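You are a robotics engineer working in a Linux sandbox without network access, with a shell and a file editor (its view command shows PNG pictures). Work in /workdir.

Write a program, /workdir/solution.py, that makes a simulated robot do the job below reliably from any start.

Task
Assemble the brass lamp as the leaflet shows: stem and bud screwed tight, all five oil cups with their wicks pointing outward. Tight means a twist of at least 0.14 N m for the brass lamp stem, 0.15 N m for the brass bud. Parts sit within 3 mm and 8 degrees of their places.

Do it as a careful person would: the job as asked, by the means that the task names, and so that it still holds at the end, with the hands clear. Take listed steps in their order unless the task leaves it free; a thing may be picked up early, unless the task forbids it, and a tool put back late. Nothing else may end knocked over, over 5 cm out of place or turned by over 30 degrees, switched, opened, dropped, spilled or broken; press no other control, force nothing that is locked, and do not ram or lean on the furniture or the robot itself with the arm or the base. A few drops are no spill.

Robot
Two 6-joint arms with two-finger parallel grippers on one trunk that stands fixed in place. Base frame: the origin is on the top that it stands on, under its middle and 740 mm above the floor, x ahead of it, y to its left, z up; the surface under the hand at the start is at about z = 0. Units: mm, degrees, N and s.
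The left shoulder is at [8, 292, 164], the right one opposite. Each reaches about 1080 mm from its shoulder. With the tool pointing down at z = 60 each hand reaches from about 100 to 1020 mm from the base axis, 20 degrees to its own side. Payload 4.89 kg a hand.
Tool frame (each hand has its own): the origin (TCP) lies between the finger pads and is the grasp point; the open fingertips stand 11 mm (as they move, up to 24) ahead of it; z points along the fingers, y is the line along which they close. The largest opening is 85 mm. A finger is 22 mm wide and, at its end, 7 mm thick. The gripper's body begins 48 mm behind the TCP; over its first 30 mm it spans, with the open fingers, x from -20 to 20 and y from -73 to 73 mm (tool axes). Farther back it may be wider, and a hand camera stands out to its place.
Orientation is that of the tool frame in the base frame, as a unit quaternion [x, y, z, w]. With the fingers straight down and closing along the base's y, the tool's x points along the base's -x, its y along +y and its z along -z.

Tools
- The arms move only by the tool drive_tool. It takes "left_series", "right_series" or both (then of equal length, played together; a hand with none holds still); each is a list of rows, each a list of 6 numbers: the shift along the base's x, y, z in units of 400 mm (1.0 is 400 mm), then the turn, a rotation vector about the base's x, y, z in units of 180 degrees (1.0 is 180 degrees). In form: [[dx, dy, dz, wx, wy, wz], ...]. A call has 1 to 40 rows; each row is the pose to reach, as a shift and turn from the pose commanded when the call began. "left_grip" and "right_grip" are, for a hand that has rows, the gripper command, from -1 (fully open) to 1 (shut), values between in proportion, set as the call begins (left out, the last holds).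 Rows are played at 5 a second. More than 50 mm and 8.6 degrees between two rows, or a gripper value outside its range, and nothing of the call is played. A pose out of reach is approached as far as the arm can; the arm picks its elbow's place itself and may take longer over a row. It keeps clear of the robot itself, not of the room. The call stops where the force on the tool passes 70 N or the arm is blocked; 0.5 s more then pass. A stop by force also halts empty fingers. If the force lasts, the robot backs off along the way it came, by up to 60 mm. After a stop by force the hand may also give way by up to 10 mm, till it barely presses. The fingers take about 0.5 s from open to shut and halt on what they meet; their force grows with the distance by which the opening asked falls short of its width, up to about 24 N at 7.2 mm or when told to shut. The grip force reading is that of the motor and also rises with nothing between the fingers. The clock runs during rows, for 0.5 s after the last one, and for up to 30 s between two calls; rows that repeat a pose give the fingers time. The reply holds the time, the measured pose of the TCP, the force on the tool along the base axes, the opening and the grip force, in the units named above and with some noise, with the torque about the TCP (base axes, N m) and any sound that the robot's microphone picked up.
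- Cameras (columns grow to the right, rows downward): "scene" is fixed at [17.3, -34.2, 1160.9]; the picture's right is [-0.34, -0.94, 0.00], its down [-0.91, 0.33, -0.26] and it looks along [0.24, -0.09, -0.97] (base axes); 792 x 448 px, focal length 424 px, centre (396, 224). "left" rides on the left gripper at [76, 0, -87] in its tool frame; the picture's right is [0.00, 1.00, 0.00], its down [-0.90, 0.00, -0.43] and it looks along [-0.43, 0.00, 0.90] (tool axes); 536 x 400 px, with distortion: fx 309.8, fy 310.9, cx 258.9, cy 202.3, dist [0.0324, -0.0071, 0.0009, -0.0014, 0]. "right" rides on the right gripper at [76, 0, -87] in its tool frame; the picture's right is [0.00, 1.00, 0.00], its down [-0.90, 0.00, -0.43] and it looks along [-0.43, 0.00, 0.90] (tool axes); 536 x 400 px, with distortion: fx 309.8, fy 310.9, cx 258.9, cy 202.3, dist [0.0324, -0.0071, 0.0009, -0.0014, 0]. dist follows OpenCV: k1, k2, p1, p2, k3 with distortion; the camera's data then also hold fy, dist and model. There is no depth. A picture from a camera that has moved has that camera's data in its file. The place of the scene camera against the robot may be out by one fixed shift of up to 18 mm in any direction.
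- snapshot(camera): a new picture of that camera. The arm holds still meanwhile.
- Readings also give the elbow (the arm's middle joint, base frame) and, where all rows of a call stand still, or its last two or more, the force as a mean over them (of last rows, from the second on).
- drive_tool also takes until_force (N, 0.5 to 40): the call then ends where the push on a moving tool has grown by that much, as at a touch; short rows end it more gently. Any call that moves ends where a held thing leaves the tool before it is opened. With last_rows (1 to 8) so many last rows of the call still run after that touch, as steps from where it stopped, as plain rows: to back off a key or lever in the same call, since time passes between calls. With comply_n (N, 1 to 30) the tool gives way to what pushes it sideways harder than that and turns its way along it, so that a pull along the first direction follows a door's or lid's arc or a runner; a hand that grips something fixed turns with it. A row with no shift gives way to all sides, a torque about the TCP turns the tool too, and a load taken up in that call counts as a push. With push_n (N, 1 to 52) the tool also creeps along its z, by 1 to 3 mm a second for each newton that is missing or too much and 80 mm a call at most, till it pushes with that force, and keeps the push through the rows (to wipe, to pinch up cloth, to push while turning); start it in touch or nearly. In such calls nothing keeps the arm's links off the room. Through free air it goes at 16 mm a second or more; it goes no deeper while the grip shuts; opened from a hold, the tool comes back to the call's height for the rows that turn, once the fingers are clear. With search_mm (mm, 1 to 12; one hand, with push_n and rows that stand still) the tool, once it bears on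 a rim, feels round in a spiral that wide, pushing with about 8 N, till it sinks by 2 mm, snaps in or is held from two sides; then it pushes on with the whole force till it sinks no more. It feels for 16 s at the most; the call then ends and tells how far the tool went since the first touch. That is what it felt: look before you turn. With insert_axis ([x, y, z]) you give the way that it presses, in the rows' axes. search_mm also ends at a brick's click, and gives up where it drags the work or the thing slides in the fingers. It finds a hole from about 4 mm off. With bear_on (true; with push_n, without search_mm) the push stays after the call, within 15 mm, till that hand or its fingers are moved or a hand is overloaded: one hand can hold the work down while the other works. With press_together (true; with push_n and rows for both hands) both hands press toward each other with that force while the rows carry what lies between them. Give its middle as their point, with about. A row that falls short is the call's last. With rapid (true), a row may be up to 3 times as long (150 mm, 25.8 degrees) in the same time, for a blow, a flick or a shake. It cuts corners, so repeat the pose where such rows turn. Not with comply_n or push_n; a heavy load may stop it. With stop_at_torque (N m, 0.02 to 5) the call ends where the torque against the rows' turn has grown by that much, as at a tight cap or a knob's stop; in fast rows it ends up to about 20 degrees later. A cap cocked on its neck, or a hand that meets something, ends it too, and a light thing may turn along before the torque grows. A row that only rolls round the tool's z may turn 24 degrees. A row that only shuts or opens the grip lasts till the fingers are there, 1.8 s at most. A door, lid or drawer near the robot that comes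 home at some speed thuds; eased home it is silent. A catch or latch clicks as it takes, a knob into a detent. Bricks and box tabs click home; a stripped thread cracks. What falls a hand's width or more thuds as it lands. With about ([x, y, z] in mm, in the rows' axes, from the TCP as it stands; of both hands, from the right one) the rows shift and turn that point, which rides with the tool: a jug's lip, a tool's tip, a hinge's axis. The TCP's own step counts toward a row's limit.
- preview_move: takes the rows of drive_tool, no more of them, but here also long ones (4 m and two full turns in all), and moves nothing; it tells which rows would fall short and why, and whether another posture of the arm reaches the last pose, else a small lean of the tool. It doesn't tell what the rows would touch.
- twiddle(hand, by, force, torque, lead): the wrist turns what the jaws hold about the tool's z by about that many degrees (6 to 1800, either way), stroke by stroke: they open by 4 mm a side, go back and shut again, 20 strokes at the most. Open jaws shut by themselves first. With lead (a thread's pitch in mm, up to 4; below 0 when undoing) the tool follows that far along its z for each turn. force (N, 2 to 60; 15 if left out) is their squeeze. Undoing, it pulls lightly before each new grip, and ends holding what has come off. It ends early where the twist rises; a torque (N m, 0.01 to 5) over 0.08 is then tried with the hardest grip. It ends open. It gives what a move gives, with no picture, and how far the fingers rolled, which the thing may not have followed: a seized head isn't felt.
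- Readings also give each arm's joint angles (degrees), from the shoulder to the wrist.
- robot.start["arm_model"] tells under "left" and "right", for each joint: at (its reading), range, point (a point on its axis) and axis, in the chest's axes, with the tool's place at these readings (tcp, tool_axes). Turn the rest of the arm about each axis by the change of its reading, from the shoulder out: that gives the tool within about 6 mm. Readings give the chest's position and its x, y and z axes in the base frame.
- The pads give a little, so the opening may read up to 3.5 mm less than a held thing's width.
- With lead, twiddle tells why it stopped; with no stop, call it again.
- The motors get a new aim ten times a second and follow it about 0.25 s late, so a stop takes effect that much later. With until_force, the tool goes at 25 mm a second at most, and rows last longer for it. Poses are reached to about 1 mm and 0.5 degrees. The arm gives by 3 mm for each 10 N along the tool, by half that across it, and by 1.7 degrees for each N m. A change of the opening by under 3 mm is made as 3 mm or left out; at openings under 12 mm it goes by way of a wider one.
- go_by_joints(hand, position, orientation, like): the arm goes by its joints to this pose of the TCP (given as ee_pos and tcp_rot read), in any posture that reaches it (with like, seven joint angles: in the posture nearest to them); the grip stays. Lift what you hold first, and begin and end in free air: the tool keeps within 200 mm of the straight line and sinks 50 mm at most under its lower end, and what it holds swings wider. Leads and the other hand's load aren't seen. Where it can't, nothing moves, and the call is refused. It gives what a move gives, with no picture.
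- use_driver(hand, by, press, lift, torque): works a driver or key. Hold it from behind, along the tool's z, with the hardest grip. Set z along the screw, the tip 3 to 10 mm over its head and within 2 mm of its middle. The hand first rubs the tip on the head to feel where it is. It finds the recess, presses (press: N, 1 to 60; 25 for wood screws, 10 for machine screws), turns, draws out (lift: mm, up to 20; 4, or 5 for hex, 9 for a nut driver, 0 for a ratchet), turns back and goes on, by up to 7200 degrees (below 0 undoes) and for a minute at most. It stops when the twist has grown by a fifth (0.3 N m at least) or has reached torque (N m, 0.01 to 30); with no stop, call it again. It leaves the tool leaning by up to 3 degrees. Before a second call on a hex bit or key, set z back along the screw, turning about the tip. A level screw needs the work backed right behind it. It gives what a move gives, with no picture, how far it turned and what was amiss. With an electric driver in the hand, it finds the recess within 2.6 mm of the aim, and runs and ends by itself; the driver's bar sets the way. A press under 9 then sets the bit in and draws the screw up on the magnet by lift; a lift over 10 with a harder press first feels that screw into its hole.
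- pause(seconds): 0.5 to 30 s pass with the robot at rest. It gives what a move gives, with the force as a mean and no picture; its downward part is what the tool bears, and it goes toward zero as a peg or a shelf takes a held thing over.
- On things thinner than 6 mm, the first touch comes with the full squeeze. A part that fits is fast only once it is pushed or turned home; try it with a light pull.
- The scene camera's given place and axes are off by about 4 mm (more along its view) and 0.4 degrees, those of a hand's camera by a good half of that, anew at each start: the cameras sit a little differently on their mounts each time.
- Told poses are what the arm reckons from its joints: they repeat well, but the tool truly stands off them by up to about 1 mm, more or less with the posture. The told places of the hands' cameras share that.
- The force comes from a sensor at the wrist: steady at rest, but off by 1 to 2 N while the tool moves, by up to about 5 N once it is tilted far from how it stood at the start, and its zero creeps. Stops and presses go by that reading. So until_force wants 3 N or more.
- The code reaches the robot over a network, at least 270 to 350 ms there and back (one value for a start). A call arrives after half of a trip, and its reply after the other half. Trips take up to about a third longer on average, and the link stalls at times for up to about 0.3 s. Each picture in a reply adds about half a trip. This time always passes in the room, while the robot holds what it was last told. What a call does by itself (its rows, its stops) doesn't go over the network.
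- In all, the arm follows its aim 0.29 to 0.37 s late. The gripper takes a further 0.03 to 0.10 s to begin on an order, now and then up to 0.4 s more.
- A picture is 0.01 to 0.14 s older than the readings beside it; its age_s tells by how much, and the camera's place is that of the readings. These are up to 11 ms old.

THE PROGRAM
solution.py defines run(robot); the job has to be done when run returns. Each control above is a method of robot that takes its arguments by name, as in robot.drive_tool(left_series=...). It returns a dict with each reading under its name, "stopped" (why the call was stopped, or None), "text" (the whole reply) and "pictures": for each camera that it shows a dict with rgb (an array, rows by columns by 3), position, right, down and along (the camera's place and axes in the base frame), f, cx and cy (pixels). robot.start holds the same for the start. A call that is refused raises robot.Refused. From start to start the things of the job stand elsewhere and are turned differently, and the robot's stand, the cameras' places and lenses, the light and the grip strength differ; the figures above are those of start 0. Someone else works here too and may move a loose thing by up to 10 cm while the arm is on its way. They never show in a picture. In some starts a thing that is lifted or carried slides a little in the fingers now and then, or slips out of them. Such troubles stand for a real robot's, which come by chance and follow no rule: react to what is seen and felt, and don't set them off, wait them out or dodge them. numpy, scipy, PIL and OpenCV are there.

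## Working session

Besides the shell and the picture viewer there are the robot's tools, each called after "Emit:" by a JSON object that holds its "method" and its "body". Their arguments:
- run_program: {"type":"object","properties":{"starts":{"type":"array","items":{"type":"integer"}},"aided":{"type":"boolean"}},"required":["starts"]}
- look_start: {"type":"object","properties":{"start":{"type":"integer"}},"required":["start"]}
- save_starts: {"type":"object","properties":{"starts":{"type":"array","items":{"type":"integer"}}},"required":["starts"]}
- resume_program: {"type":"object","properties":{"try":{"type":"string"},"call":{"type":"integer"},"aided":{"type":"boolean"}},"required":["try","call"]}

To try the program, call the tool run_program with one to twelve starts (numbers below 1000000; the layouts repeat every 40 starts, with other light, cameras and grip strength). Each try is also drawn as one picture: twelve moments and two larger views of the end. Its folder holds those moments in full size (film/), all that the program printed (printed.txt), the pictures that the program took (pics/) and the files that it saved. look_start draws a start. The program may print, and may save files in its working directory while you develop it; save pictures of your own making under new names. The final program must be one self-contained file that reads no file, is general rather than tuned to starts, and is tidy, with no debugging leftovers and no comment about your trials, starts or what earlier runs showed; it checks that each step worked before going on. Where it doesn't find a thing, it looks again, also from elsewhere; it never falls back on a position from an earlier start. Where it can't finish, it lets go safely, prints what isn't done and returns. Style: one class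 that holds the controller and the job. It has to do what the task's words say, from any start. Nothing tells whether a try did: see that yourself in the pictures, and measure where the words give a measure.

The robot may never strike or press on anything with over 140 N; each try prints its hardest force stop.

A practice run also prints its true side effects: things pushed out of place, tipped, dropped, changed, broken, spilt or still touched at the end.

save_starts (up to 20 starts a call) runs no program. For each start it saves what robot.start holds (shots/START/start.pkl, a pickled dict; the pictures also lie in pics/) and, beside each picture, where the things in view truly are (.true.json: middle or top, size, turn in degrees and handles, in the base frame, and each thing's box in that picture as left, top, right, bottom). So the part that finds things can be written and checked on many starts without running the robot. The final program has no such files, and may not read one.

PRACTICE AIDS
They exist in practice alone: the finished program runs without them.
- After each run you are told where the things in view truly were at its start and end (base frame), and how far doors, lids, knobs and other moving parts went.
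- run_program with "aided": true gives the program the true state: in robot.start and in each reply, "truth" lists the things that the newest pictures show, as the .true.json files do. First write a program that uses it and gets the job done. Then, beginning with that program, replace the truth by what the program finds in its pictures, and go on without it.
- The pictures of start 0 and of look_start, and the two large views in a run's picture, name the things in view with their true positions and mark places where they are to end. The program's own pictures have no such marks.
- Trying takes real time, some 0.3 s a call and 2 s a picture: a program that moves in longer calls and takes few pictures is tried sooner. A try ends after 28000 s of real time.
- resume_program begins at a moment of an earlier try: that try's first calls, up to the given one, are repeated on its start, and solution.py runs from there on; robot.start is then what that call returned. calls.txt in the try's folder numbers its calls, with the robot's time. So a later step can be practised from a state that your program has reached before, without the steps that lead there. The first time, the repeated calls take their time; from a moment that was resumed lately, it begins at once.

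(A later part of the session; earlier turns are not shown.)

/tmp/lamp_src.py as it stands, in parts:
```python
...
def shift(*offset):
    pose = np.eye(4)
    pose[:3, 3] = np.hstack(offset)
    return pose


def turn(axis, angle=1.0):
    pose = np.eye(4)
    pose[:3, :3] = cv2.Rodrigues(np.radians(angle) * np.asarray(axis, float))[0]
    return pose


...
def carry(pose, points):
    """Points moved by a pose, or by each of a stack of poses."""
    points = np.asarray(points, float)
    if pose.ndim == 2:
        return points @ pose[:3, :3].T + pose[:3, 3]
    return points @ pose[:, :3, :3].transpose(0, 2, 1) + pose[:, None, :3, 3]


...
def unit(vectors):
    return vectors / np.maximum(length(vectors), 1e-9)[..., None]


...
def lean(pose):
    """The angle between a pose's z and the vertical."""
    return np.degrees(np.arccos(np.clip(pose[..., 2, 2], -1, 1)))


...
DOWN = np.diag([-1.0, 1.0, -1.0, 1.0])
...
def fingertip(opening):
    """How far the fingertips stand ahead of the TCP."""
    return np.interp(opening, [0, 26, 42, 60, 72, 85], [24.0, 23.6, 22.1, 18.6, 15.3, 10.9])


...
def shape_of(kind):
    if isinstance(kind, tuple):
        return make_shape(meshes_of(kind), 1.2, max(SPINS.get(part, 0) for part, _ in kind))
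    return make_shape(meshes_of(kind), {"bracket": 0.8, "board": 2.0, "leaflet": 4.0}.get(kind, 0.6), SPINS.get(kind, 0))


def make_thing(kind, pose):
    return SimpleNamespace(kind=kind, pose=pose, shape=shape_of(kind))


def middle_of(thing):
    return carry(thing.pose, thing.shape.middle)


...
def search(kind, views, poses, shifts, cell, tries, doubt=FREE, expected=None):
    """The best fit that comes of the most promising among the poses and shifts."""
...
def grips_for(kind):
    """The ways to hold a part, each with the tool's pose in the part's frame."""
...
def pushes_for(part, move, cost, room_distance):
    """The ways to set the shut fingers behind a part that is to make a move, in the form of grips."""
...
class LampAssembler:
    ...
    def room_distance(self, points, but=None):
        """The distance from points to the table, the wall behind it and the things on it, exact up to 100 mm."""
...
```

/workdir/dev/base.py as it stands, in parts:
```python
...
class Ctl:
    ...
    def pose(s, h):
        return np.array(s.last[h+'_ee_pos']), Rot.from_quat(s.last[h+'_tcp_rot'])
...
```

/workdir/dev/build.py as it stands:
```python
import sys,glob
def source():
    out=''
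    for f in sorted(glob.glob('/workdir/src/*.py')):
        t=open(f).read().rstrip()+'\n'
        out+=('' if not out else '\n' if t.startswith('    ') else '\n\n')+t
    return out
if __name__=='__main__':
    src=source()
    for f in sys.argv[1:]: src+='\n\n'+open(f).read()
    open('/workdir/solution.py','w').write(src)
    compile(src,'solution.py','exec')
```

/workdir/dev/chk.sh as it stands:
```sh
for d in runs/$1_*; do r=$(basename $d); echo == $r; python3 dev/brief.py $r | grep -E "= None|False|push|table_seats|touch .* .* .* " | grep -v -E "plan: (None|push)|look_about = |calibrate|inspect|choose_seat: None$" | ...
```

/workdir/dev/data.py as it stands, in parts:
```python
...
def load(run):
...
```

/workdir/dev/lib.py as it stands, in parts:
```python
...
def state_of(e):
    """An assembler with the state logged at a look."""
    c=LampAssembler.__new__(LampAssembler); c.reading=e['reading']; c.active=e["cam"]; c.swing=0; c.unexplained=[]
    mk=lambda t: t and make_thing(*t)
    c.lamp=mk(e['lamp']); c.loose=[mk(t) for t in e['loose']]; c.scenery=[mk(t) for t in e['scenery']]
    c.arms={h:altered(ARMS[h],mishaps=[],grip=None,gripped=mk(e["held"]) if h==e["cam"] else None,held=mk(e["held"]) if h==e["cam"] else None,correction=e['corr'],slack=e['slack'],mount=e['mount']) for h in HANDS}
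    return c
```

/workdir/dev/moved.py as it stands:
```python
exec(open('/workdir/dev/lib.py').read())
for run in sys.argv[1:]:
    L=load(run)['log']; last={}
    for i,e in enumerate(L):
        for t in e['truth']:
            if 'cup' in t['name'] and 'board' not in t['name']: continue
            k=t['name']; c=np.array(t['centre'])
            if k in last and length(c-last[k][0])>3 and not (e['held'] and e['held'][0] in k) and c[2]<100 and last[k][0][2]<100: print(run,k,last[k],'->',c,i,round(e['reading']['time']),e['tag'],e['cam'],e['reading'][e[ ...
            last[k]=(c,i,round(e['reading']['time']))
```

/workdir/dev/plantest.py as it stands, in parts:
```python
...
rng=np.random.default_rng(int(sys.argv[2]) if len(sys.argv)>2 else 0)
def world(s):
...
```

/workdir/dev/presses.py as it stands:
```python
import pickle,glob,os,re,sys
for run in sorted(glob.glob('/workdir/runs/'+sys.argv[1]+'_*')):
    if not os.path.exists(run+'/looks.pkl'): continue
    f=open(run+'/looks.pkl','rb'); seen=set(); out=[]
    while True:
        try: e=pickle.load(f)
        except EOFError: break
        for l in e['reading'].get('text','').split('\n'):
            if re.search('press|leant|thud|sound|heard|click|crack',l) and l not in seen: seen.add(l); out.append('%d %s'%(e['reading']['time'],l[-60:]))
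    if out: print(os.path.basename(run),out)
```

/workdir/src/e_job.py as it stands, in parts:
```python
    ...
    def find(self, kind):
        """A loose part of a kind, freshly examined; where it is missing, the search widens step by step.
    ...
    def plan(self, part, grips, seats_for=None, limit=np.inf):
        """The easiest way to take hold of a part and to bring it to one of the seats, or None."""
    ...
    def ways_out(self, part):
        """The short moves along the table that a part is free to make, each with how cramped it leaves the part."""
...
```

```bash
cd /workdir && cat > dev/pushtest.py <<'EOF'
sys_argv=__import__('sys').argv
exec(open('/workdir/dev/plantest.py').read().split("if __name__")[0])
def best_push(c,part):
    t0=time.time(); best=SimpleNamespace(cost=np.inf,grip=None); n=0
    W=c.ways_out(part)
    for move,cost in W:
        if cost<best.cost and (pushes:=pushes_for(part,move,cost,c.room_distance)):
            n+=1; best=c.plan(part,pushes,None,best.cost) or best
    s='%s %s lean %.0f ways %d tried %d  %.1fs '%(part.kind,np.round(middle_of(part)),lean(part.pose),len(W),n,time.time()-t0)
    if best.grip:
        tip=part.pose@best.grip.pose@shift(0,0,fingertip(0)); m=unit(best.grip.move); d=tip[:3,3]-middle_of(part)
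        s+='%s cost %.0f move %s tip z %.1f behind %.1f aside %.1f tilt %.0f'%(best.hand,best.cost,best.grip.move,tip[2,3],-d@m,d@np.cross(Z,m),lean(tip@DOWN))
    print(s,flush=True); return best
if __name__=='__main__':
    L=load('032_start96')['log']
    for k in (62,):
        c=state_of(L[k]); p=[p for p in c.loose if p.kind=='bud'][0]; best_push(c,p)
    for s in range(40):
        c=world(s)
        for p in c.loose:
            if p.kind=='cup' and lean(p.pose)>5 and s in (9,24,30,27,36):
                if not c.plan(p,grips_for('cup'),c.table_seats): print(s,end=' '); best_push(c,p)
    # parts lying against a board
    for s in range(0,40,4):
        c=world(s); b=[t for t in c.scenery if t.kind=='board'][s//4%2]
        for kind in ('bud','stem'):
            for _ in range(100):
                side=rng.integers(4); half=(140,120)[side%2]; other=(120,140)[side%2]
                P=b.pose@turn(Z,90*side)@shift(half+(14 if kind=='bud' else 17),rng.uniform(-other+30,other-30),0)@turn(Z,rng.choice([90,-90]))@turn(Y,90)@shift(-shape_of(kind).middle)
                P[2,3]-=carry(P,shape_of(kind).points)[:,2].min()
                p=make_thing(kind,P); m=middle_of(p)
                if 150<m[0]<550 and abs(m[1])<450 and c.room_distance(carry(P,p.shape.points)+3*Z).min()>0.1: break
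            else: continue
            old=c.loose; c.loose=[q for q in old if q.kind!=kind]+[p]
            pl=c.plan(p,grips_for(kind),c.table_seats)
            print(s,'grip',pl and round(pl.cost),end=' '); best_push(c,p); c.loose=old
EOF
time python3 dev/pushtest.py
```

```text
bud [252. 197.  13.] lean 90 ways 11 tried 6  2.2s right cost 83 move [-28.58 -16.5    0.  ] tip z 4.5 behind 33.5 aside 14.0 tilt 15
24 cup [ 365. -223.   14.] lean 47 ways 13 tried 13  2.1s left cost 29 move [-60.85  16.31   0.  ] tip z 5.0 behind 31.5 aside 0.0 tilt 15
36 cup [ 376. -288.   14.] lean 47 ways 13 tried 13  2.0s left cost 36 move [50.23 29.    0.  ] tip z 25.0 behind 35.7 aside 0.0 tilt 0
0 grip None bud [ 380. -399.   13.] lean 90 ways 13 tried 11  3.2s right cost 72 move [-27.05  -7.25   0.  ] tip z 14.0 behind 27.4 aside 7.0 tilt 30
0 grip None stem [ 353. -128.   16.] lean 90 ways 2 tried 2  0.2s left cost 24 move [-38.   0.   0.] tip z 5.0 behind 78.4 aside 0.0 tilt 0
4 grip None bud [ 176. -263.   13.] lean 90 ways 13 tried 10  5.2s left cost 80 move [-9.84 36.71  0.  ] tip z 5.0 behind 38.5 aside 14.0 tilt 0
4 grip None stem [ 248. -352.   16.] lean 90 ways 12 tried 7  6.7s left cost 107 move [31.88 -8.54  0.  ] tip z 14.0 behind 71.7 aside -14.0 tilt 15
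8 grip None bud [ 369. -198.   13.] lean 90 ways 12 tried 9  2.4s left cost 59 move [38.  0.  0.] tip z 5.0 behind 40.9 aside 0.0 tilt 15
8 grip None stem [ 261. -192.   16.] lean 90 ways 13 tried 8  3.9s left cost 53 move [-38.   0.   0.] tip z 5.0 behind 78.6 aside -0.0 tilt 0
12 grip None bud [ 163. -418.   13.] lean 90 ways 12 tried 9  5.5s 
12 grip None stem [ 178. -224.   16.] lean 90 ways 9 tried 6  8.9s right cost 105 move [23.   39.84  0.  ] tip z 14.0 behind 70.9 aside 28.0 tilt 30
16 grip None bud [386. 222.  13.] lean 90 ways 12 tried 9  2.9s left cost 69 move [-36.71  -9.84   0.  ] tip z 5.0 behind 37.6 aside 0.0 tilt 15
16 grip None stem [151. 293.  16.] lean 90 ways 13 tried 8  10.0s left cost 153 move [-9.84 36.71  0.  ] tip z 14.0 behind 75.7 aside -0.0 tilt 30Traceback (most recent call last):
  File "/workdir/dev/pushtest.py", line 25, in <module>
    c=world(s); b=[t for t in c.scenery if t.kind=='board'][s//4%2]
                  ~~~~~~~~~~~~~~~~~~~~~~~~~~~~~~~~~~~~~~~~~^^^^^^^^
IndexError: list index out of range

real	1m6.333s
user	1m6.068s
sys	0m0.184s
```

```bash
cd /workdir && python3 dev/build.py dev/trace.py && python3 -c "import ast;ast.parse(open('solution.py').read())"
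```

```text
(no output)
```

Emit:
{"method": "run_program", "body": {"starts": [100,101,102,103,104,105,106], "aided": true}}

```text
start 100: the program ran to its end; ended at 1359 s after 392 calls; force stops 0; side effects: none; picture: runs/033_start100/film.png
truly, at the start (base frame, mm): brass lamp foot middle [274.0, 80.0, 24.0], turned -91.0 degrees; five-armed brass bracket middle [352.0, 389.0, 33.0], turned -92.0 degrees; brass oil cup middle [177.0, -363.0, 9.0], turned -8.0 degrees; brass oil cup middle [165.0, -202.0, 15.0], turned 105.0 degrees; brass oil cup middle [403.0, -175.0, 24.0], turned -86.0 degrees; brass oil cup middle [371.0, -94.0, 15.0], turned -18.0 degrees; brass lamp stem middle [226.0, 323.0, 80.0], turned -92.0 degrees; brass bud middle [229.0, 433.0, 42.0], turned -92.0 degrees; brass lamp leaflet middle [611.0, 42.0, 133.0], turned -91.0 degrees; oil cup board middle [327.0, -250.0, 10.0], turned -86.0 degrees
truly, at the end (base frame, mm): brass lamp foot middle [272.0, 80.0, 24.0], turned -109.0 degrees; five-armed brass bracket middle [270.0, 86.0, 134.0], turned -164.0 degrees; brass oil cup middle [252.0, 150.0, 145.0], turned -164.0 degrees; brass oil cup middle [332.0, 121.0, 145.0], turned 125.0 degrees; brass oil cup middle [199.0, 83.0, 145.0], turned -92.0 degrees; brass oil cup middle [329.0, 35.0, 145.0], turned 52.0 degrees; brass oil cup middle [247.0, 12.0, 145.0], turned -21.0 degrees; brass lamp stem middle [272.0, 80.0, 96.0], turned -143.0 degrees; brass bud middle [272.0, 80.0, 169.0], turned 134.0 degrees
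The lamp is assembled.
cpu 167 s, 532 MB, 111 looks

start 101: the program ran to its end; ended at 977 s after 295 calls; force stops 0; side effects: none; picture: runs/033_start101/film.png
truly, at the start (base frame, mm): brass lamp foot middle [313.0, 5.0, 24.0], turned -92.0 degrees; five-armed brass bracket middle [353.0, 239.0, 33.0], turned -93.0 degrees; brass oil cup middle [349.0, -133.0, 15.0], turned 48.0 degrees; brass oil cup middle [183.0, -46.0, 15.0], turned 156.0 degrees; brass oil cup middle [302.0, -331.0, 24.0], turned -81.0 degrees; brass oil cup middle [449.0, 48.0, 15.0], turned 10.0 degrees; brass oil cup middle [207.0, -215.0, 9.0], turned -162.0 degrees; brass lamp stem middle [226.0, 175.0, 80.0], turned -93.0 degrees; brass bud middle [231.0, 285.0, 42.0], turned -93.0 degrees; brass lamp leaflet middle [597.0, -6.0, 133.0], turned -92.0 degrees; stem board middle [314.0, 241.0, 16.0], turned -93.0 degrees; oil cup board middle [310.0, -350.0, 10.0], turned -81.0 degrees
truly, at the end (base frame, mm): brass lamp foot middle [312.0, 7.0, 24.0], turned -103.0 degrees; five-armed brass bracket middle [310.0, 12.0, 134.0], turned -164.0 degrees; brass oil cup middle [369.0, -38.0, 145.0], turned 52.0 degrees; brass oil cup middle [290.0, 76.0, 145.0], turned -164.0 degrees; brass oil cup middle [287.0, -62.0, 145.0], turned -19.0 degrees; brass oil cup middle [372.0, 48.0, 145.0], turned 124.0 degrees; brass oil cup middle [239.0, 8.0, 145.0], turned -93.0 degrees; brass lamp stem middle [312.0, 7.0, 96.0], turned -130.0 degrees; brass bud middle [312.0, 7.0, 169.0], turned -151.0 degrees
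The lamp is assembled.
cpu 86 s, 555 MB, 87 looks

start 102: the program ran to its end; ended at 1079 s after 323 calls; force stops 0; side effects: none; picture: runs/033_start102/film.png
truly, at the start (base frame, mm): brass lamp foot middle [268.0, -150.0, 24.0], turned -110.0 degrees; five-armed brass bracket middle [341.0, 200.0, 33.0], turned -82.0 degrees; brass oil cup middle [439.0, -228.0, 15.0], turned 42.0 degrees; brass oil cup middle [328.0, -394.0, 24.0], turned -89.0 degrees; brass oil cup middle [51.0, -240.0, 15.0], turned -61.0 degrees; brass oil cup middle [491.0, -441.0, 15.0], turned -69.0 degrees; brass bud middle [212.0, 222.0, 42.0], turned -82.0 degrees; brass lamp leaflet middle [598.0, -114.0, 133.0], turned -89.0 degrees; oil cup board middle [333.0, -414.0, 10.0], turned -89.0 degrees
truly, at the end (base frame, mm): brass lamp foot middle [267.0, -150.0, 24.0], turned -115.0 degrees; five-armed brass bracket middle [262.0, -150.0, 134.0], turned -92.0 degrees; brass oil cup middle [327.0, -110.0, 145.0], turned 124.0 degrees; brass oil cup middle [247.0, -80.0, 145.0], turned -162.0 degrees; brass oil cup middle [195.0, -148.0, 145.0], turned -92.0 degrees; brass oil cup middle [243.0, -218.0, 145.0], turned -21.0 degrees; brass oil cup middle [325.0, -194.0, 145.0], turned 53.0 degrees; brass lamp stem middle [267.0, -150.0, 96.0], turned -93.0 degrees; brass bud middle [267.0, -150.0, 169.0], turned -142.0 degrees
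The lamp is assembled.
cpu 92 s, 550 MB, 95 looks

start 103: the program ran to its end; ended at 1021 s after 313 calls; force stops 0; side effects: none; picture: runs/033_start103/film.png
truly, at the start (base frame, mm): brass lamp foot middle [321.0, 76.0, 24.0], turned -74.0 degrees; five-armed brass bracket middle [365.0, 325.0, 33.0], turned -95.0 degrees; brass oil cup middle [300.0, -186.0, 24.0], turned -97.0 degrees; brass oil cup middle [456.0, -305.0, 9.0], turned 77.0 degrees; brass oil cup middle [392.0, -63.0, 12.0], turned -71.0 degrees; brass lamp stem middle [235.0, 267.0, 80.0], turned -95.0 degrees; brass bud middle [246.0, 377.0, 42.0], turned -95.0 degrees; brass lamp leaflet middle [610.0, 64.0, 133.0], turned -92.0 degrees; stem board middle [326.0, 329.0, 16.0], turned -95.0 degrees; oil cup board middle [302.0, -206.0, 10.0], turned -97.0 degrees
truly, at the end (base frame, mm): brass lamp foot middle [319.0, 78.0, 24.0], turned -74.0 degrees; five-armed brass bracket middle [318.0, 83.0, 134.0], turned -165.0 degrees; brass oil cup middle [380.0, 116.0, 145.0], turned 122.0 degrees; brass oil cup middle [375.0, 31.0, 145.0], turned 51.0 degrees; brass oil cup middle [292.0, 10.0, 145.0], turned -21.0 degrees; brass oil cup middle [301.0, 147.0, 145.0], turned -164.0 degrees; brass oil cup middle [246.0, 82.0, 145.0], turned -94.0 degrees; brass lamp stem middle [319.0, 78.0, 96.0], turned -123.0 degrees; brass bud middle [319.0, 78.0, 169.0], turned -173.0 degrees
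The lamp is assembled.
cpu 84 s, 542 MB, 87 looks

start 104: the program ran to its end; ended at 1009 s after 307 calls; force stops 0; side effects: none; picture: runs/033_start104/film.png
truly, at the start (base frame, mm): brass lamp foot middle [311.0, -67.0, 24.0], turned -88.0 degrees; five-armed brass bracket middle [345.0, 235.0, 33.0], turned -77.0 degrees; brass oil cup middle [201.0, -223.0, 10.0], turned 138.0 degrees; brass oil cup middle [326.0, -346.0, 24.0], turned -89.0 degrees; brass oil cup middle [366.0, -224.0, 9.0], turned 160.0 degrees; brass oil cup middle [500.0, -442.0, 9.0], turned 106.0 degrees; brass lamp stem middle [240.0, 139.0, 80.0], turned -77.0 degrees; brass bud middle [215.0, 246.0, 42.0], turned -77.0 degrees; brass lamp leaflet middle [601.0, -114.0, 133.0], turned -90.0 degrees; oil cup board middle [331.0, -366.0, 10.0], turned -89.0 degrees; stem board middle [307.0, 226.0, 16.0], turned -77.0 degrees
truly, at the end (base frame, mm): brass lamp foot middle [310.0, -65.0, 24.0], turned -88.0 degrees; five-armed brass bracket middle [304.0, -65.0, 134.0], turned -90.0 degrees; brass oil cup middle [369.0, -22.0, 145.0], turned 126.0 degrees; brass oil cup middle [369.0, -107.0, 145.0], turned 54.0 degrees; brass oil cup middle [288.0, -134.0, 145.0], turned -18.0 degrees; brass oil cup middle [287.0, 4.0, 145.0], turned -159.0 degrees; brass oil cup middle [237.0, -65.0, 145.0], turned -91.0 degrees; brass lamp stem middle [310.0, -65.0, 96.0], turned -106.0 degrees; brass bud middle [310.0, -65.0, 169.0], turned 162.0 degrees
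The lamp is assembled.
cpu 92 s, 551 MB, 90 looks

start 105: the program ran to its end; ended at 1271 s after 379 calls; force stops 0; side effects: none; picture: runs/033_start105/film.png
truly, at the start (base frame, mm): brass lamp foot middle [278.0, -10.0, 24.0], turned -57.0 degrees; five-armed brass bracket middle [344.0, 344.0, 33.0], turned -89.0 degrees; brass oil cup middle [463.0, -406.0, 15.0], turned -2.0 degrees; brass oil cup middle [167.0, -257.0, 9.0], turned -157.0 degrees; brass oil cup middle [321.0, -242.0, 24.0], turned -88.0 degrees; brass oil cup middle [489.0, -239.0, 9.0], turned 66.0 degrees; brass lamp stem middle [221.0, 272.0, 80.0], turned -89.0 degrees; brass bud middle [219.0, 382.0, 42.0], turned -89.0 degrees; stem board middle [305.0, 343.0, 16.0], turned -89.0 degrees
truly, at the end (base frame, mm): brass lamp foot middle [278.0, -10.0, 24.0], turned -61.0 degrees; five-armed brass bracket middle [277.0, -4.0, 134.0], turned -162.0 degrees; brass oil cup middle [338.0, -52.0, 145.0], turned 55.0 degrees; brass oil cup middle [257.0, 59.0, 145.0], turned -162.0 degrees; brass oil cup middle [257.0, -79.0, 145.0], turned -18.0 degrees; brass oil cup middle [206.0, -10.0, 145.0], turned -92.0 degrees; brass oil cup middle [337.0, 33.0, 145.0], turned 127.0 degrees; brass lamp stem middle [278.0, -10.0, 96.0], turned -123.0 degrees; brass bud middle [278.0, -10.0, 169.0], turned -108.0 degrees
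The lamp is assembled.
cpu 144 s, 540 MB, 109 looks

start 106: the program ran to its end; ended at 1577 s after 476 calls; force stops 0; side effects: samai cup on the floor; picture: runs/033_start106/film.png
truly, at the start (base frame, mm): brass lamp foot middle [287.0, -25.0, 24.0], turned -84.0 degrees; five-armed brass bracket middle [331.0, 249.0, 33.0], turned -96.0 degrees; brass oil cup middle [132.0, -94.0, 15.0], turned -179.0 degrees; brass oil cup middle [316.0, -297.0, 24.0], turned -94.0 degrees; brass oil cup middle [417.0, 19.0, 15.0], turned 52.0 degrees; brass oil cup middle [308.0, -168.0, 11.0], turned 106.0 degrees; brass lamp stem middle [201.0, 191.0, 80.0], turned -96.0 degrees; brass bud middle [211.0, 301.0, 42.0], turned -96.0 degrees; brass lamp leaflet middle [604.0, -16.0, 133.0], turned -88.0 degrees; oil cup board middle [319.0, -318.0, 10.0], turned -94.0 degrees
truly, at the end (base frame, mm): brass lamp foot middle [286.0, -25.0, 24.0], turned -86.0 degrees; five-armed brass bracket middle [284.0, -20.0, 134.0], turned -161.0 degrees; brass oil cup middle [263.0, 43.0, 145.0], turned -161.0 degrees; brass oil cup middle [264.0, -95.0, 145.0], turned -18.0 degrees; brass oil cup middle [344.0, -68.0, 145.0], turned 54.0 degrees; brass oil cup middle [344.0, 18.0, 145.0], turned 127.0 degrees; brass lamp stem middle [286.0, -25.0, 96.0], turned -126.0 degrees; brass bud middle [286.0, -25.0, 169.0], turned 92.0 degrees
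Not done; still to go on the lamp: cup
cpu 170 s, 386 MB, 150 looks
```

```bash
cd /workdir; bash dev/chk.sh 033 10; python3 dev/brief.py 033_start106 600 1100 | cut -c1-130 | head -90
```

```text
== 033_start100
966 > push cup[182.2 -350.6 1.8] L47.8 Y-79.1 <truth [177.0, -363.0, 9.0] tilt 47>
1011 push = True
1026 > push cup[146.1 -323.8 1.9] L48.6 Y-40.7 <truth [153.0, -336.0, 9.0] tilt 47>
1100 push = True
1133 > push cup[120.3 -300.4 1.4] L47.2 Y-31.0 <truth [134.0, -305.0, 9.0] tilt 47>
1218 push = True
== 033_start101
== 033_start102
828 plan: plan(right sw0 cost 142 pitch 90 w42 op51 table_seats)
947 plan: plan(right sw0 cost 33 pitch 45 w42 op58 table_seats)
== 033_start103
== 033_start104
424 play (left, [10]) = False | [211.3, 236.3, 94.0] F [-1.0, -0.1, -0.7] op 0.0 e tool; the commanded pose is now the measured on
424 pick = False
== 033_start105
641 play (right, [7]) = False | [325.5, -241.5, 64.3] F [-0.2, 0.4, -0.1] op 0.0 e tool; the commanded pose is now the measured on
641 pick = False
710 plan: plan(left sw1 cost 72 pitch 45 w42 op58 table_seats)
918 plan: plan(right sw0 cost 181 pitch -75 w42 op51 table_seats)
918 > push cup[181.1 -369. 0.5] L47.8 Y137.0 <truth [168.0, -366.0, 9.0] tilt 47>
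941 reach_for = False
941 push = True
956 plan: plan(right sw0 cost 185 pitch -75 w42 op51 table_seats)
956 > push cup[180.6 -369. -0.1] L47.2 Y137.0 <truth [168.0, -366.0, 9.0] tilt 47>
1015 push = True
== 033_start106
901 plan: plan(left sw1 cost 333 pitch -60 w42 op51 table_seats)
901 > push cup[169.3 -342.5 2.8] L47.6 Y-14.7 <truth [161.0, -343.0, 15.0] tilt 47>
956 push = True
976 plan: plan(right sw0 cost 154 pitch 15 w51 op60 table_seats)
976 > push cup[144.9 -317.6 1.2] L47.7 Y42.6 <truth [141.0, -307.0, 12.0] tilt 47>
1049 push = True
1064 plan: plan(right sw1 cost 130 pitch -45 w42 op51 table_seats)
1064 > push cup[140.8 -297.4 2.3] L47.1 Y62.6 <truth [132.0, -290.0, 12.0] tilt 47>
1135 push = True
1188 play (right, [21]) = False | [105.7, -137.0, 245.1] F [-0.2, -0.4, -0.4] op 0.0 e tool; the commanded pose is now the measure
033_start100 n3 t608 -2,-,- | n4 t618 -2,0,0 | end (-2, 0, 0)
033_start101 n4 t615 -1,0,0 | end (-1, 0, 0)
033_start102 n3 t591 -2,-,- | n4 t601 -2,0,0 | end (-2, 0, 0)
033_start103 n3 t609 -3,-,- | n4 t621 -3,0,0 | end (-3, 0, 0)
033_start104 n4 t632 -1,0,0 | end (-1, 0, 0)
033_start105 n4 t621 0,0,0 | end (0, 0, 0)
033_start106 n4 t611 0,0,0 | end (0, 0, 0)
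033_start106 ['1255 heard: thud']
601 examine = bud[284.4 -25.4 146.9] L0.0 Y-150.0 <err [-1.6 -0.4 -0.1]>
601 misfit: socket 0 aside 0.5 above -0.1 turned 0.3
620 examine = cup[412.4 21. -0.6] L0.0 Y-38.6 <err [-1. -0.7 -0.6] -1>
620 plan: plan(left sw0 cost 0 pitch 0 w42 op58 lamp_seats)
648 > feel_rim left, pose[339.8 -65.6 163. ] tilt 1
654 touch_down: [2.6 3.6 10.7]  touch 173.7
654 feel_rim = pose[339.8 -65.6 163.9] tilt 1
658 touch_down: [0.5 0.5 7.7]  touch 171.6
663 touch_down: [-0.2 0.6 -1. ]
663 insert = True
667 choose_seat: None
674 examine = cup[339. -65.4 130. ] L0.0 Y-35.7 <err [-1.4 -0. -0. ] 0>
674 misfit: socket 4 aside 0.6 above 0.0 turned 0.2
692 examine = cup[302.3 -179.2 1.8] L47.4 Y7.0 <truth [308.0, -168.0, 11.0] tilt 47>
692 plan: plan(right sw0 cost 38 pitch -45 w51 op66 lamp_seats)
726 > feel_rim right, pose[351.2 8.6 166.4] tilt 45
731 touch_down: [-3.6 -2.8 11.4]  touch 177.8
731 feel_rim = pose[351.5 8.2 168. ] tilt 45
734 touch_down: [-0.7 0.1 8.1]  touch 176.1
740 touch_down: [-0.5 0.6 -1.1]  touch 166.9
740 insert = True
744 choose_seat: None
752 examine = cup[342. 14.1 129.9] L0.0 Y37.6 <err [1.6 -1.1 -0.1] 1>
752 misfit: socket 0 aside 0.5 above -0.1 turned 1.3
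766 examine = cup[133.7 -98.9 -0. ] L0.0 Y90.9 <err [1.7 -0.4 -0. ] -0>
766 plan: plan(right sw0 cost 3 pitch 0 w42 op58 lamp_seats)
798 > feel_rim right, pose[265.2 38.3 162.4] tilt 0
803 touch_down: [-3.8 -1.5 11.2]  touch 173.6
803 feel_rim = pose[265.2 38.2 163.8] tilt 0
808 touch_down: [0.1 -0.1 -1.1]  touch 162.7
808 insert = True
812 choose_seat: None
819 examine = cup[265.9 38.1 130.3] L0.0 Y108.3 <err [1.5 -0.6 0.3] -1>
819 misfit: socket 1 aside 0.7 above 0.3 turned 0.2
831 examine = cup[321. -298.3 9.2] L0.0 Y176.2 <err [0.6 -1. 0.2] 0>
831 plan: plan(right sw0 cost 5 pitch 0 w42 op58 lamp_seats)
860 > feel_rim right, pose[266.5 -90.9 168.2] tilt 0
865 touch_down: [-4.5 1.7 11.3]  touch 179.5
865 feel_rim = pose[266.4 -91.1 169.7] tilt 0
870 touch_down: [-0. 0.4 -1.1]  touch 168.6
870 insert = True
874 choose_seat: None
881 examine = cup[266.9 -91.4 130.4] L0.0 Y-107.3 <err [1.5 -0.7 0.4] 1>
881 misfit: socket 3 aside 0.8 above 0.4 turned 0.5
901 examine = cup[169.3 -342.5 2.8] L47.6 Y-14.7 <truth [161.0, -343.0, 15.0] tilt 47>
901 plan: None
901 plan: plan(left sw1 cost 333 pitch -60 w42 op51 table_seats)
901 > push cup[169.3 -342.5 2.8] L47.6 Y-14.7 <truth [161.0, -343.0, 15.0] tilt 47>
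901 plan: push(right sw0 cost 88 move [-16.3 60.9 0. ])
901 plan: None
901 plan: None
901 plan: None
901 plan: None
940 > look_about [140.5 -280.9 14.2]
956 look_about = None
956 push = True
976 examine = cup[144.9 -317.6 1.2] L47.7 Y42.6 <truth [141.0, -307.0, 12.0] tilt 47>
976 plan: None
976 plan: plan(right sw0 cost 154 pitch 15 w51 op60 table_seats)
976 > push cup[144.9 -317.6 1.2] L47.7 Y42.6 <truth [141.0, -307.0, 12.0] tilt 47>
976 plan: push(left sw0 cost 97 move [0. 63. 0.])
976 plan: None
976 plan: None
976 plan: None
976 plan: None
976 plan: None
1034 > look_about [135.2 -246.6 12.6]
1049 look_about = None
1049 push = True
1064 examine = cup[140.8 -297.4 2.3] L47.1 Y62.6 <truth [132.0, -290.0, 12.0] tilt 47>
1064 plan: None
1064 plan: plan(right sw1 cost 130 pitch -45 w42 op51 table_seats)
1064 > push cup[140.8 -297.4 2.3] L47.1 Y62.6 <truth [132.0, -290.0, 12.0] tilt 47>
1064 plan: push(right sw0 cost 121 move [16.3 60.9 0. ])
1064 plan: push(left sw0 cost 87 move [0. 63. 0.])
1064 plan: push(right sw0 cost 79 move [-16.3 60.9 0. ])
1064 plan: None
1064 plan: None
1064 plan: None
```

```bash
cd /workdir && awk '$1>=1135 && $1<=1300' runs/033_start106/trace.txt | grep -v recognise | cut -c1-190 | head -70; cat dev/presses.py | head -20
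```

```text
1135  144     look #93 left pose[ 219.7 -232.5  216.7] tilt 22
1135  144     > take_stock [3]
1135  145     take_stock = None
1135  145    look_about = None
1135  145   push = True
1135  145  bring = True
1135  145  > find cup
1135  145   > examine cup[ 115.7 -256.     3.2] lean 48.4 yaw 68.7 <truth [108.0, -245.0, 10.0] tilt 47>
1151  145    look #94 left pose[ 103.8 -248.1  101.1] tilt 14
1156  145    look #95 left pose[ 106.  -249.4  101.6] tilt 15
1156  146   examine = cup[ 113.3 -256.     2.3] lean 47.9 yaw 69.3 <truth [108.0, -245.0, 10.0] tilt 47>
1156  146  find = cup[ 113.3 -256.     2.3] lean 47.9 yaw 69.3 <truth [108.0, -245.0, 10.0] tilt 47>
1156  146  misfit () = socket 2 aside 252.8 above -127.6 turned 109.3
1156  146  > bring cup[ 113.3 -256.     2.3] lean 47.9 yaw 69.3 <truth [108.0, -245.0, 10.0] tilt 47>
1156  147   plan () = plan(right sw0 cost 54 pitch 15 w42 op58 lamp_seats)
1156  147   > pick cup[ 113.3 -256.     2.3] lean 47.9 yaw 69.3 <truth [108.0, -245.0, 10.0] tilt 47>, plan(right sw0 cost 54 pitch 15 w42 op58 lamp_seats)
1156  147    > reach_for cup[ 113.3 -256.     2.3] lean 47.9 yaw 69.3 <truth [108.0, -245.0, 10.0] tilt 47>, plan(right sw0 cost 54 pitch 15 w42 op58 lamp_seats), [2 2 2 1 1 1]
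1171  147     look #96 right pose[  67.1 -216.    85. ] tilt 34
1171  147     fit = cup[ 114.2 -255.7    2.5] lean 47.1 yaw 68.9 q 0.32 e 74 <truth [108.0, -245.0, 10.0] tilt 47>
1178  147    reach_for = True
1179  147    set_jaws (right, 0) = None | [92.9, -236.0, 34.7] F [-0.9, -0.1, 0.4] op 41.7 
1184  147   pick = True
1184  147   look #97 right pose[  74.3 -221.1   76.8] tilt 33
1184  147   > track_held right, view
1184  147    fit = cup[18.  -0.2 38.6] lean 160.1 yaw 45.7 q 0.41 e 96
1184  147   track_held = True
1184  147   > put_on_lamp right
1184  147    choose_seat () = pose[219.6 -26.6 129.9] tilt 180
1188  147    play (right, [21]) = False | [105.7, -137.0, 245.1] F [-0.2, -0.4, -0.4] op 0.0 e tool; the commanded pose is now the measured one heard: thud
1188  147    travel (right, pose[222.4 -24.  253.1] tilt 15) = False | [105.7, -137.0, 245.1] F [-0.2, -0.4, -0.4] op 0.0 e tool; the commanded pose is now the measured one heard: thud
1188  147    choose_seat () = None
1188  147   put_on_lamp = True
1188  147  bring = True
1188  147  > find cup
1188  147   > examine cup[ 118.3 -153.6    3.3] lean 33.4 yaw 122.2 <truth [89.0, -230.0, 52.0] tilt 47>
1191  147    look #98 right pose[ 112.  -146.9  103.1] tilt 14
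1197  147    look #99 right pose[ 113.4 -147.3  102.4] tilt 14
1197  148   examine = None
1197  148   > look_about [ 112.  -146.8   17.5]
1200  148    look #100 right pose[ 163.1 -164.5  239.8] tilt 8
1205  148    look #101 right pose[  85.2 -193.9  239.9] tilt 7
1214  148    look #102 left pose[129.5 -40.5 220.6] tilt 23
1214  148    > take_stock [3]
1214  150    take_stock = None
1214  150   look_about = None
1214  150   > examine cup[ -54.7 -145.3    0.8] lean 48.6 yaw -124.2 <truth [-64.0, -157.0, 9.0] tilt 47>
1228  150    look #103 right pose[ -44.1 -154.6   95. ] tilt 28
1233  150    look #104 right pose[ -53.4 -139.4   95.5] tilt 2
1233  151   examine = cup[ -53.9 -145.9    2.1] lean 46.9 yaw -123.9 <truth [-64.0, -157.0, 9.0] tilt 47>
1233  151  find = cup[ -53.9 -145.9    2.1] lean 46.9 yaw -123.9 <truth [-64.0, -157.0, 9.0] tilt 47>
1233  151  misfit () = socket 2 aside 298.4 above -127.8 turned 69.9
1233  151  > bring cup[ -53.9 -145.9    2.1] lean 46.9 yaw -123.9 <truth [-64.0, -157.0, 9.0] tilt 47>
1233  152   plan () = plan(right sw0 cost 44 pitch 30 w42 op58 lamp_seats)
1233  152   > pick cup[ -53.9 -145.9    2.1] lean 46.9 yaw -123.9 <truth [-64.0, -157.0, 9.0] tilt 47>, plan(right sw0 cost 44 pitch 30 w42 op58 lamp_seats)
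1233  152    > reach_for cup[ -53.9 -145.9    2.1] lean 46.9 yaw -123.9 <truth [-64.0, -157.0, 9.0] tilt 47>, plan(right sw0 cost 44 pitch 30 w42 op58 lamp_seats), [2 2 2 1 1 1]
1237  152     look #105 right pose[ -83.3 -174.1   88.6] tilt 18
1237  152     fit = cup[ -53.6 -145.9    1.9] lean 47.1 yaw -123.3 q 0.54 e 174 <truth [-64.0, -157.0, 9.0] tilt 47>
1244  152    reach_for = True
1246  152    set_jaws (right, 0) = None | [-69.8, -161.7, 31.7] F [-2.0, 0.0, 0.0] op 41.7 
1250  152    play (right, [10]) = False | [-80.1, -169.3, 78.0] F [-1.6, -0.1, -0.6] op 0.0 e tool; the commanded pose is now the measured one
1250  152   pick = False
1250  152  bring = True
1250  152  > find cup
1250  152   > examine cup[ -64.  -153.     5.1] lean 47.6 yaw -123.3 <truth [-64.0, -157.0, 9.0] tilt 47>
1255  152    look #106 right pose[ -53.  -162.2   99.3] tilt 27
1261  152    look #107 right pose[ -63.3 -146.4  100.1] tilt 2
1261  153   examine = None
1261  153   > look_about [ -72.5 -162.2   16.5]
1268  153    look #108 right pose[  38.  -163.2  217. ] tilt 22
1272  153    look #109 right pose[ -45.4 -208.9  239.1] tilt 8
import pickle,glob,os,re,sys
for run in sorted(glob.glob('/workdir/runs/'+sys.argv[1]+'_*')):
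    if not os.path.exists(run+'/looks.pkl'): continue
    f=open(run+'/looks.pkl','rb'); seen=set(); out=[]
    while True:
        try: e=pickle.load(f)
        except EOFError: break
        for l in e['reading'].get('text','').split('\n'):
            if re.search('press|leant|thud|sound|heard|click|crack',l) and l not in seen: seen.add(l); out.append('%d %s'%(e['reading']['time'],l[-60:]))
    if out: print(os.path.basename(run),out)
```

View /workdir/runs/033_start106/film.png

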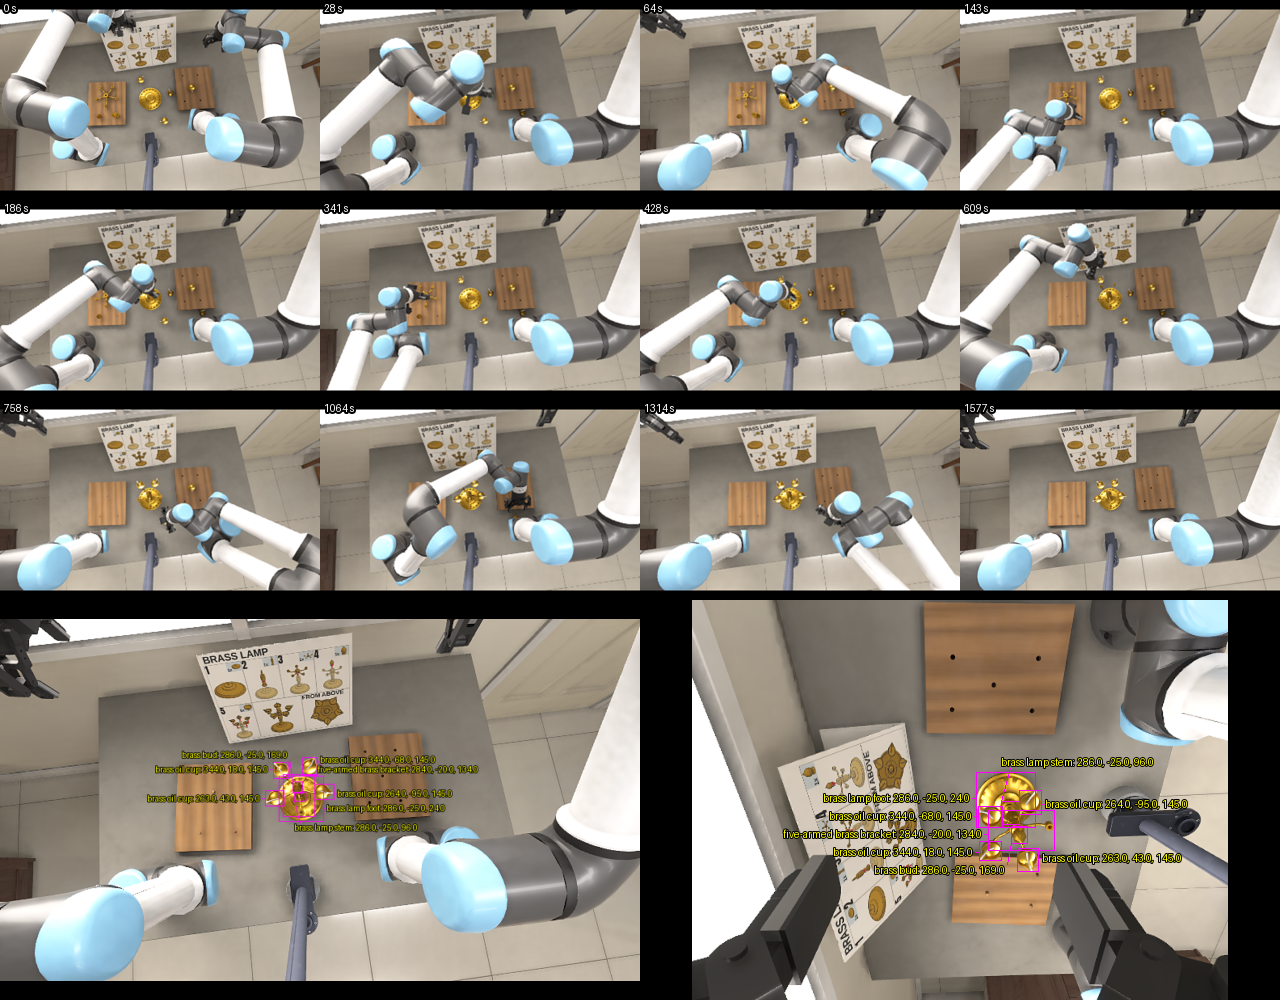

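```bash
cd /workdir && cat > dev/slips.py <<'EOF'
import glob,re,os,numpy as np
for f in sorted(glob.glob('/workdir/runs/*/trace.txt')):
    run=f.split('/')[-2]
    if run.startswith('032'): continue
    L=open(f).read().split('\n')
    for n,l in enumerate(L):
        if ' play (' in l and re.search(r'op [012]\.\d .*commanded pose is now',l) and 'row' not in l:
            pos=re.search(r'\| (\[.*?\])',l).group(1)
            k=next((m for m in L[n::-1] if '> pick' in m),None)
            kind=k.split('> pick ')[1].split('[')[0] if k else '?'
            frm=re.search(r'\[(.*?)\]',k).group(1).split() if k else ''
            nx=next((m for m in L[n:] if ' examine = '+kind in m),'')
            print(run,l[:4],kind,'from',[round(float(x)) for x in frm],'at',pos,'->',re.sub(r'\s+',' ',nx)[nx.find('=')-12:][:70] if nx else None)
EOF
python3 dev/slips.py | cut -c1-170
```

```text
019_start9  688 bud from [242, 252, 19] at [357.7, 165.0, 305.2] ->  examine = bud[481.3 -92.4 11.9] lean 87.1 yaw -70.3 <truth [459.0, -9
020_start22  903 cup from [383, -26, 2] at [359.8, -32.7, 76.5] ->  examine = cup[ 496.2 -440. -0.4] lean 7.0 yaw -159.0 <err [-2. -0.6 2
027_start50  342 bracket from [359, 213, 20] at [359.4, 213.4, 75.6] -> examine = bracket[359.4 213.5 19.7] lean 0.0 yaw 37.5 <err [ 1. 0.4 -0
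029_start54  410 bracket from [307, 235, 20] at [311.7, 218.4, 273.6] -> examine = bracket[318.9 251.9 19.5] lean 0.0 yaw 43.2 <err [-0.5 1.2 -
030_start63  445 bud from [246, 378, 20] at [255.4, 367.0, 113.6] -> examine = bud[261.6 352.2 32.2] lean 88.1 yaw 51.6 <truth [279.0, 340.
030_start69 1000 cup from [442, -427, 2] at [436.4, -395.9, 61.4] ->  examine = cup[ 437.9 -427.8 2.2] lean 47.4 yaw 156.3 <truth [434.0, -
031_start73  781 cup from [427, -162, 0] at [426.4, -162.0, 96.2] -> examine = cup[ 330.3 -294.4 8.9] lean 0.0 yaw -179.9 <err [ 0.8 0.6 -0
031_start77  443 bud from [216, 409, 20] at [309.1, 294.4, 248.7] -> examine = bud[321.9 300.5 32.1] lean 88.0 yaw 65.5 <truth [341.0, 292.
031_start77 1010 cup from [59, -266, 0] at [195.9, -155.5, 247.2] ->  examine = cup[ 148.1 -200. 1.8] lean 46.7 yaw -172.9 <truth [135.0, -
031_start77 1083 cup from [148, -200, 2] at [117.5, -189.2, 68.6] ->  examine = cup[ 127.5 -197. 1.7] lean 46.7 yaw -170.7 <truth [114.0, -
031_start77 1136 cup from [128, -197, 2] at [96.3, -185.7, 62.9] ->  examine = cup[ 109.4 -198.1 3.3] lean 47.5 yaw -176.2 <truth [96.0, -
033_start104  424 bud from [216, 245, 20] at [211.3, 236.3, 94.0] -> examine = bud[216.6 245.4 20.1] lean 0.0 yaw -4.5 <err [ 0.6 -0.6 0.1]
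033_start105  641 cup from [325, -242, 9] at [325.5, -241.5, 64.3] -> examine = cup[ 325.6 -241.5 8.6] lean 0.0 yaw -167.7 <err [-0.8 0.5 -0
033_start106 1188 cup from [113, -256, 2] at [105.7, -137.0, 245.1] ->  examine = cup[ -53.9 -145.9 2.1] lean 46.9 yaw -123.9 <truth [-64.0, 
033_start106 1250 cup from [-54, -146, 2] at [-80.1, -169.3, 78.0] -> None
```

```bash
cd /workdir && cat > dev/rims.py <<'EOF'
import glob,re,sys,collections,numpy as np
out=collections.defaultdict(list)
for f in sorted(glob.glob('/workdir/runs/%s_*/trace.txt'%sys.argv[1])):
    kind=None; cur=None; slid=False
    for l in open(f):
        if '> pick ' in l: kind=l.split('> pick ')[1].split('[')[0]; slid=False
        if re.search(r'track \(\) = (cup|bud|stem|bracket)',l): slid=True
        if '> feel_rim' in l: cur=[f.split('/')[-2][4:],int(l[:4]),int(l.split()[-1]),slid,[]]; out[kind].append(cur)
        if 'touch_down' in l: cur[-1].append(float(l.split('[')[1].split(']')[0].split()[2]))
for k,v in out.items():
    r=np.array([x[-1][0] for x in v if not x[3]]); e=np.array([x[-1][-1] for x in v])
    print(k,len(v),'rim %.1f+-%.1f (%.1f..%.1f) end %.1f+-%.1f (%.1f..%.1f)'%(r.mean(),r.std(),r.min(),r.max(),e.mean(),e.std(),e.min(),e.max()),'touches',np.bincount([len(x[-1])-1 for x in v]))
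    for x in v:
        if k!='cup' and len(sys.argv)>2 or len(x[-1])>4 or x[3]: print('   ',*x)
EOF
python3 dev/rims.py 033 all
```

```text
stem 7 rim 10.9+-0.5 (10.4..11.3) end 5.5+-0.2 (5.2..5.9) touches [0 6 1]
    start100 157 15 True [11.4, 5.6]
    start101 158 0 True [10.9, 5.3]
    start102 148 0 False [10.4, 5.2]
    start103 160 1 False [11.3, 5.6]
    start104 157 0 True [11.6, 5.5]
    start105 158 1 True [14.1, 11.2, 5.3]
    start106 158 0 True [10.4, 5.9]
bracket 7 rim 35.7+-0.1 (35.5..35.9) end 0.1+-0.0 (0.1..0.2) touches [0 6 1]
    start100 374 0 False [35.6, 0.1]
    start101 371 0 False [35.6, 22.9, 0.2]
    start102 362 0 False [35.5, 0.1]
    start103 374 0 False [35.9, 0.1]
    start104 369 0 False [35.6, 0.2]
    start105 373 0 False [35.8, 0.1]
    start106 368 0 True [35.4, 0.1]
bud 7 rim 9.3+-0.7 (8.5..10.1) end 5.2+-0.3 (5.1..5.9) touches [0 4 2 0 1]
    start100 447 14 True [8.2, 5.9]
    start101 444 15 True [8.3, 5.2]
    start102 428 0 True [9.3, 5.1]
    start103 438 12 True [9.8, 9.7, 9.6, 9.7, 5.1]
    start104 461 15 False [10.1, 5.1]
    start105 444 15 False [8.5, 8.6, 5.1]
    start106 432 15 False [9.4, 8.7, 5.2]
cup 35 rim 11.0+-0.4 (10.2..11.9) end -1.0+-0.5 (-1.4..2.0) touches [ 0 26  3  3  2  0  0  0  0  0  0  1]
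    start100 796 14 True [10.6, 8.3, -0.9]
    start100 852 0 True [11.7, -1.2]
    start100 1291 29 True [9.9, 8.3, 7.7, -1.1]
    start101 847 30 False [11.8, 8.5, 7.8, 9.6, -1.1]
    start102 787 0 True [10.7, -1.2]
    start103 660 0 True [10.5, -1.0]
    start103 731 45 False [10.8, 8.9, 8.1, 8.6, 8.2, 8.2, 9.0, 9.7, 9.5, 8.8, 9.9, -0.9]
    start104 673 30 True [10.7, 8.5, 7.9, -0.9]
    start105 802 0 True [11.5, -1.3]
    start105 875 30 True [11.0, 8.7, 7.9, 9.7, -1.1]
    start106 726 45 True [11.4, 8.1, -1.1]
    start106 860 0 True [11.3, -1.1]
```

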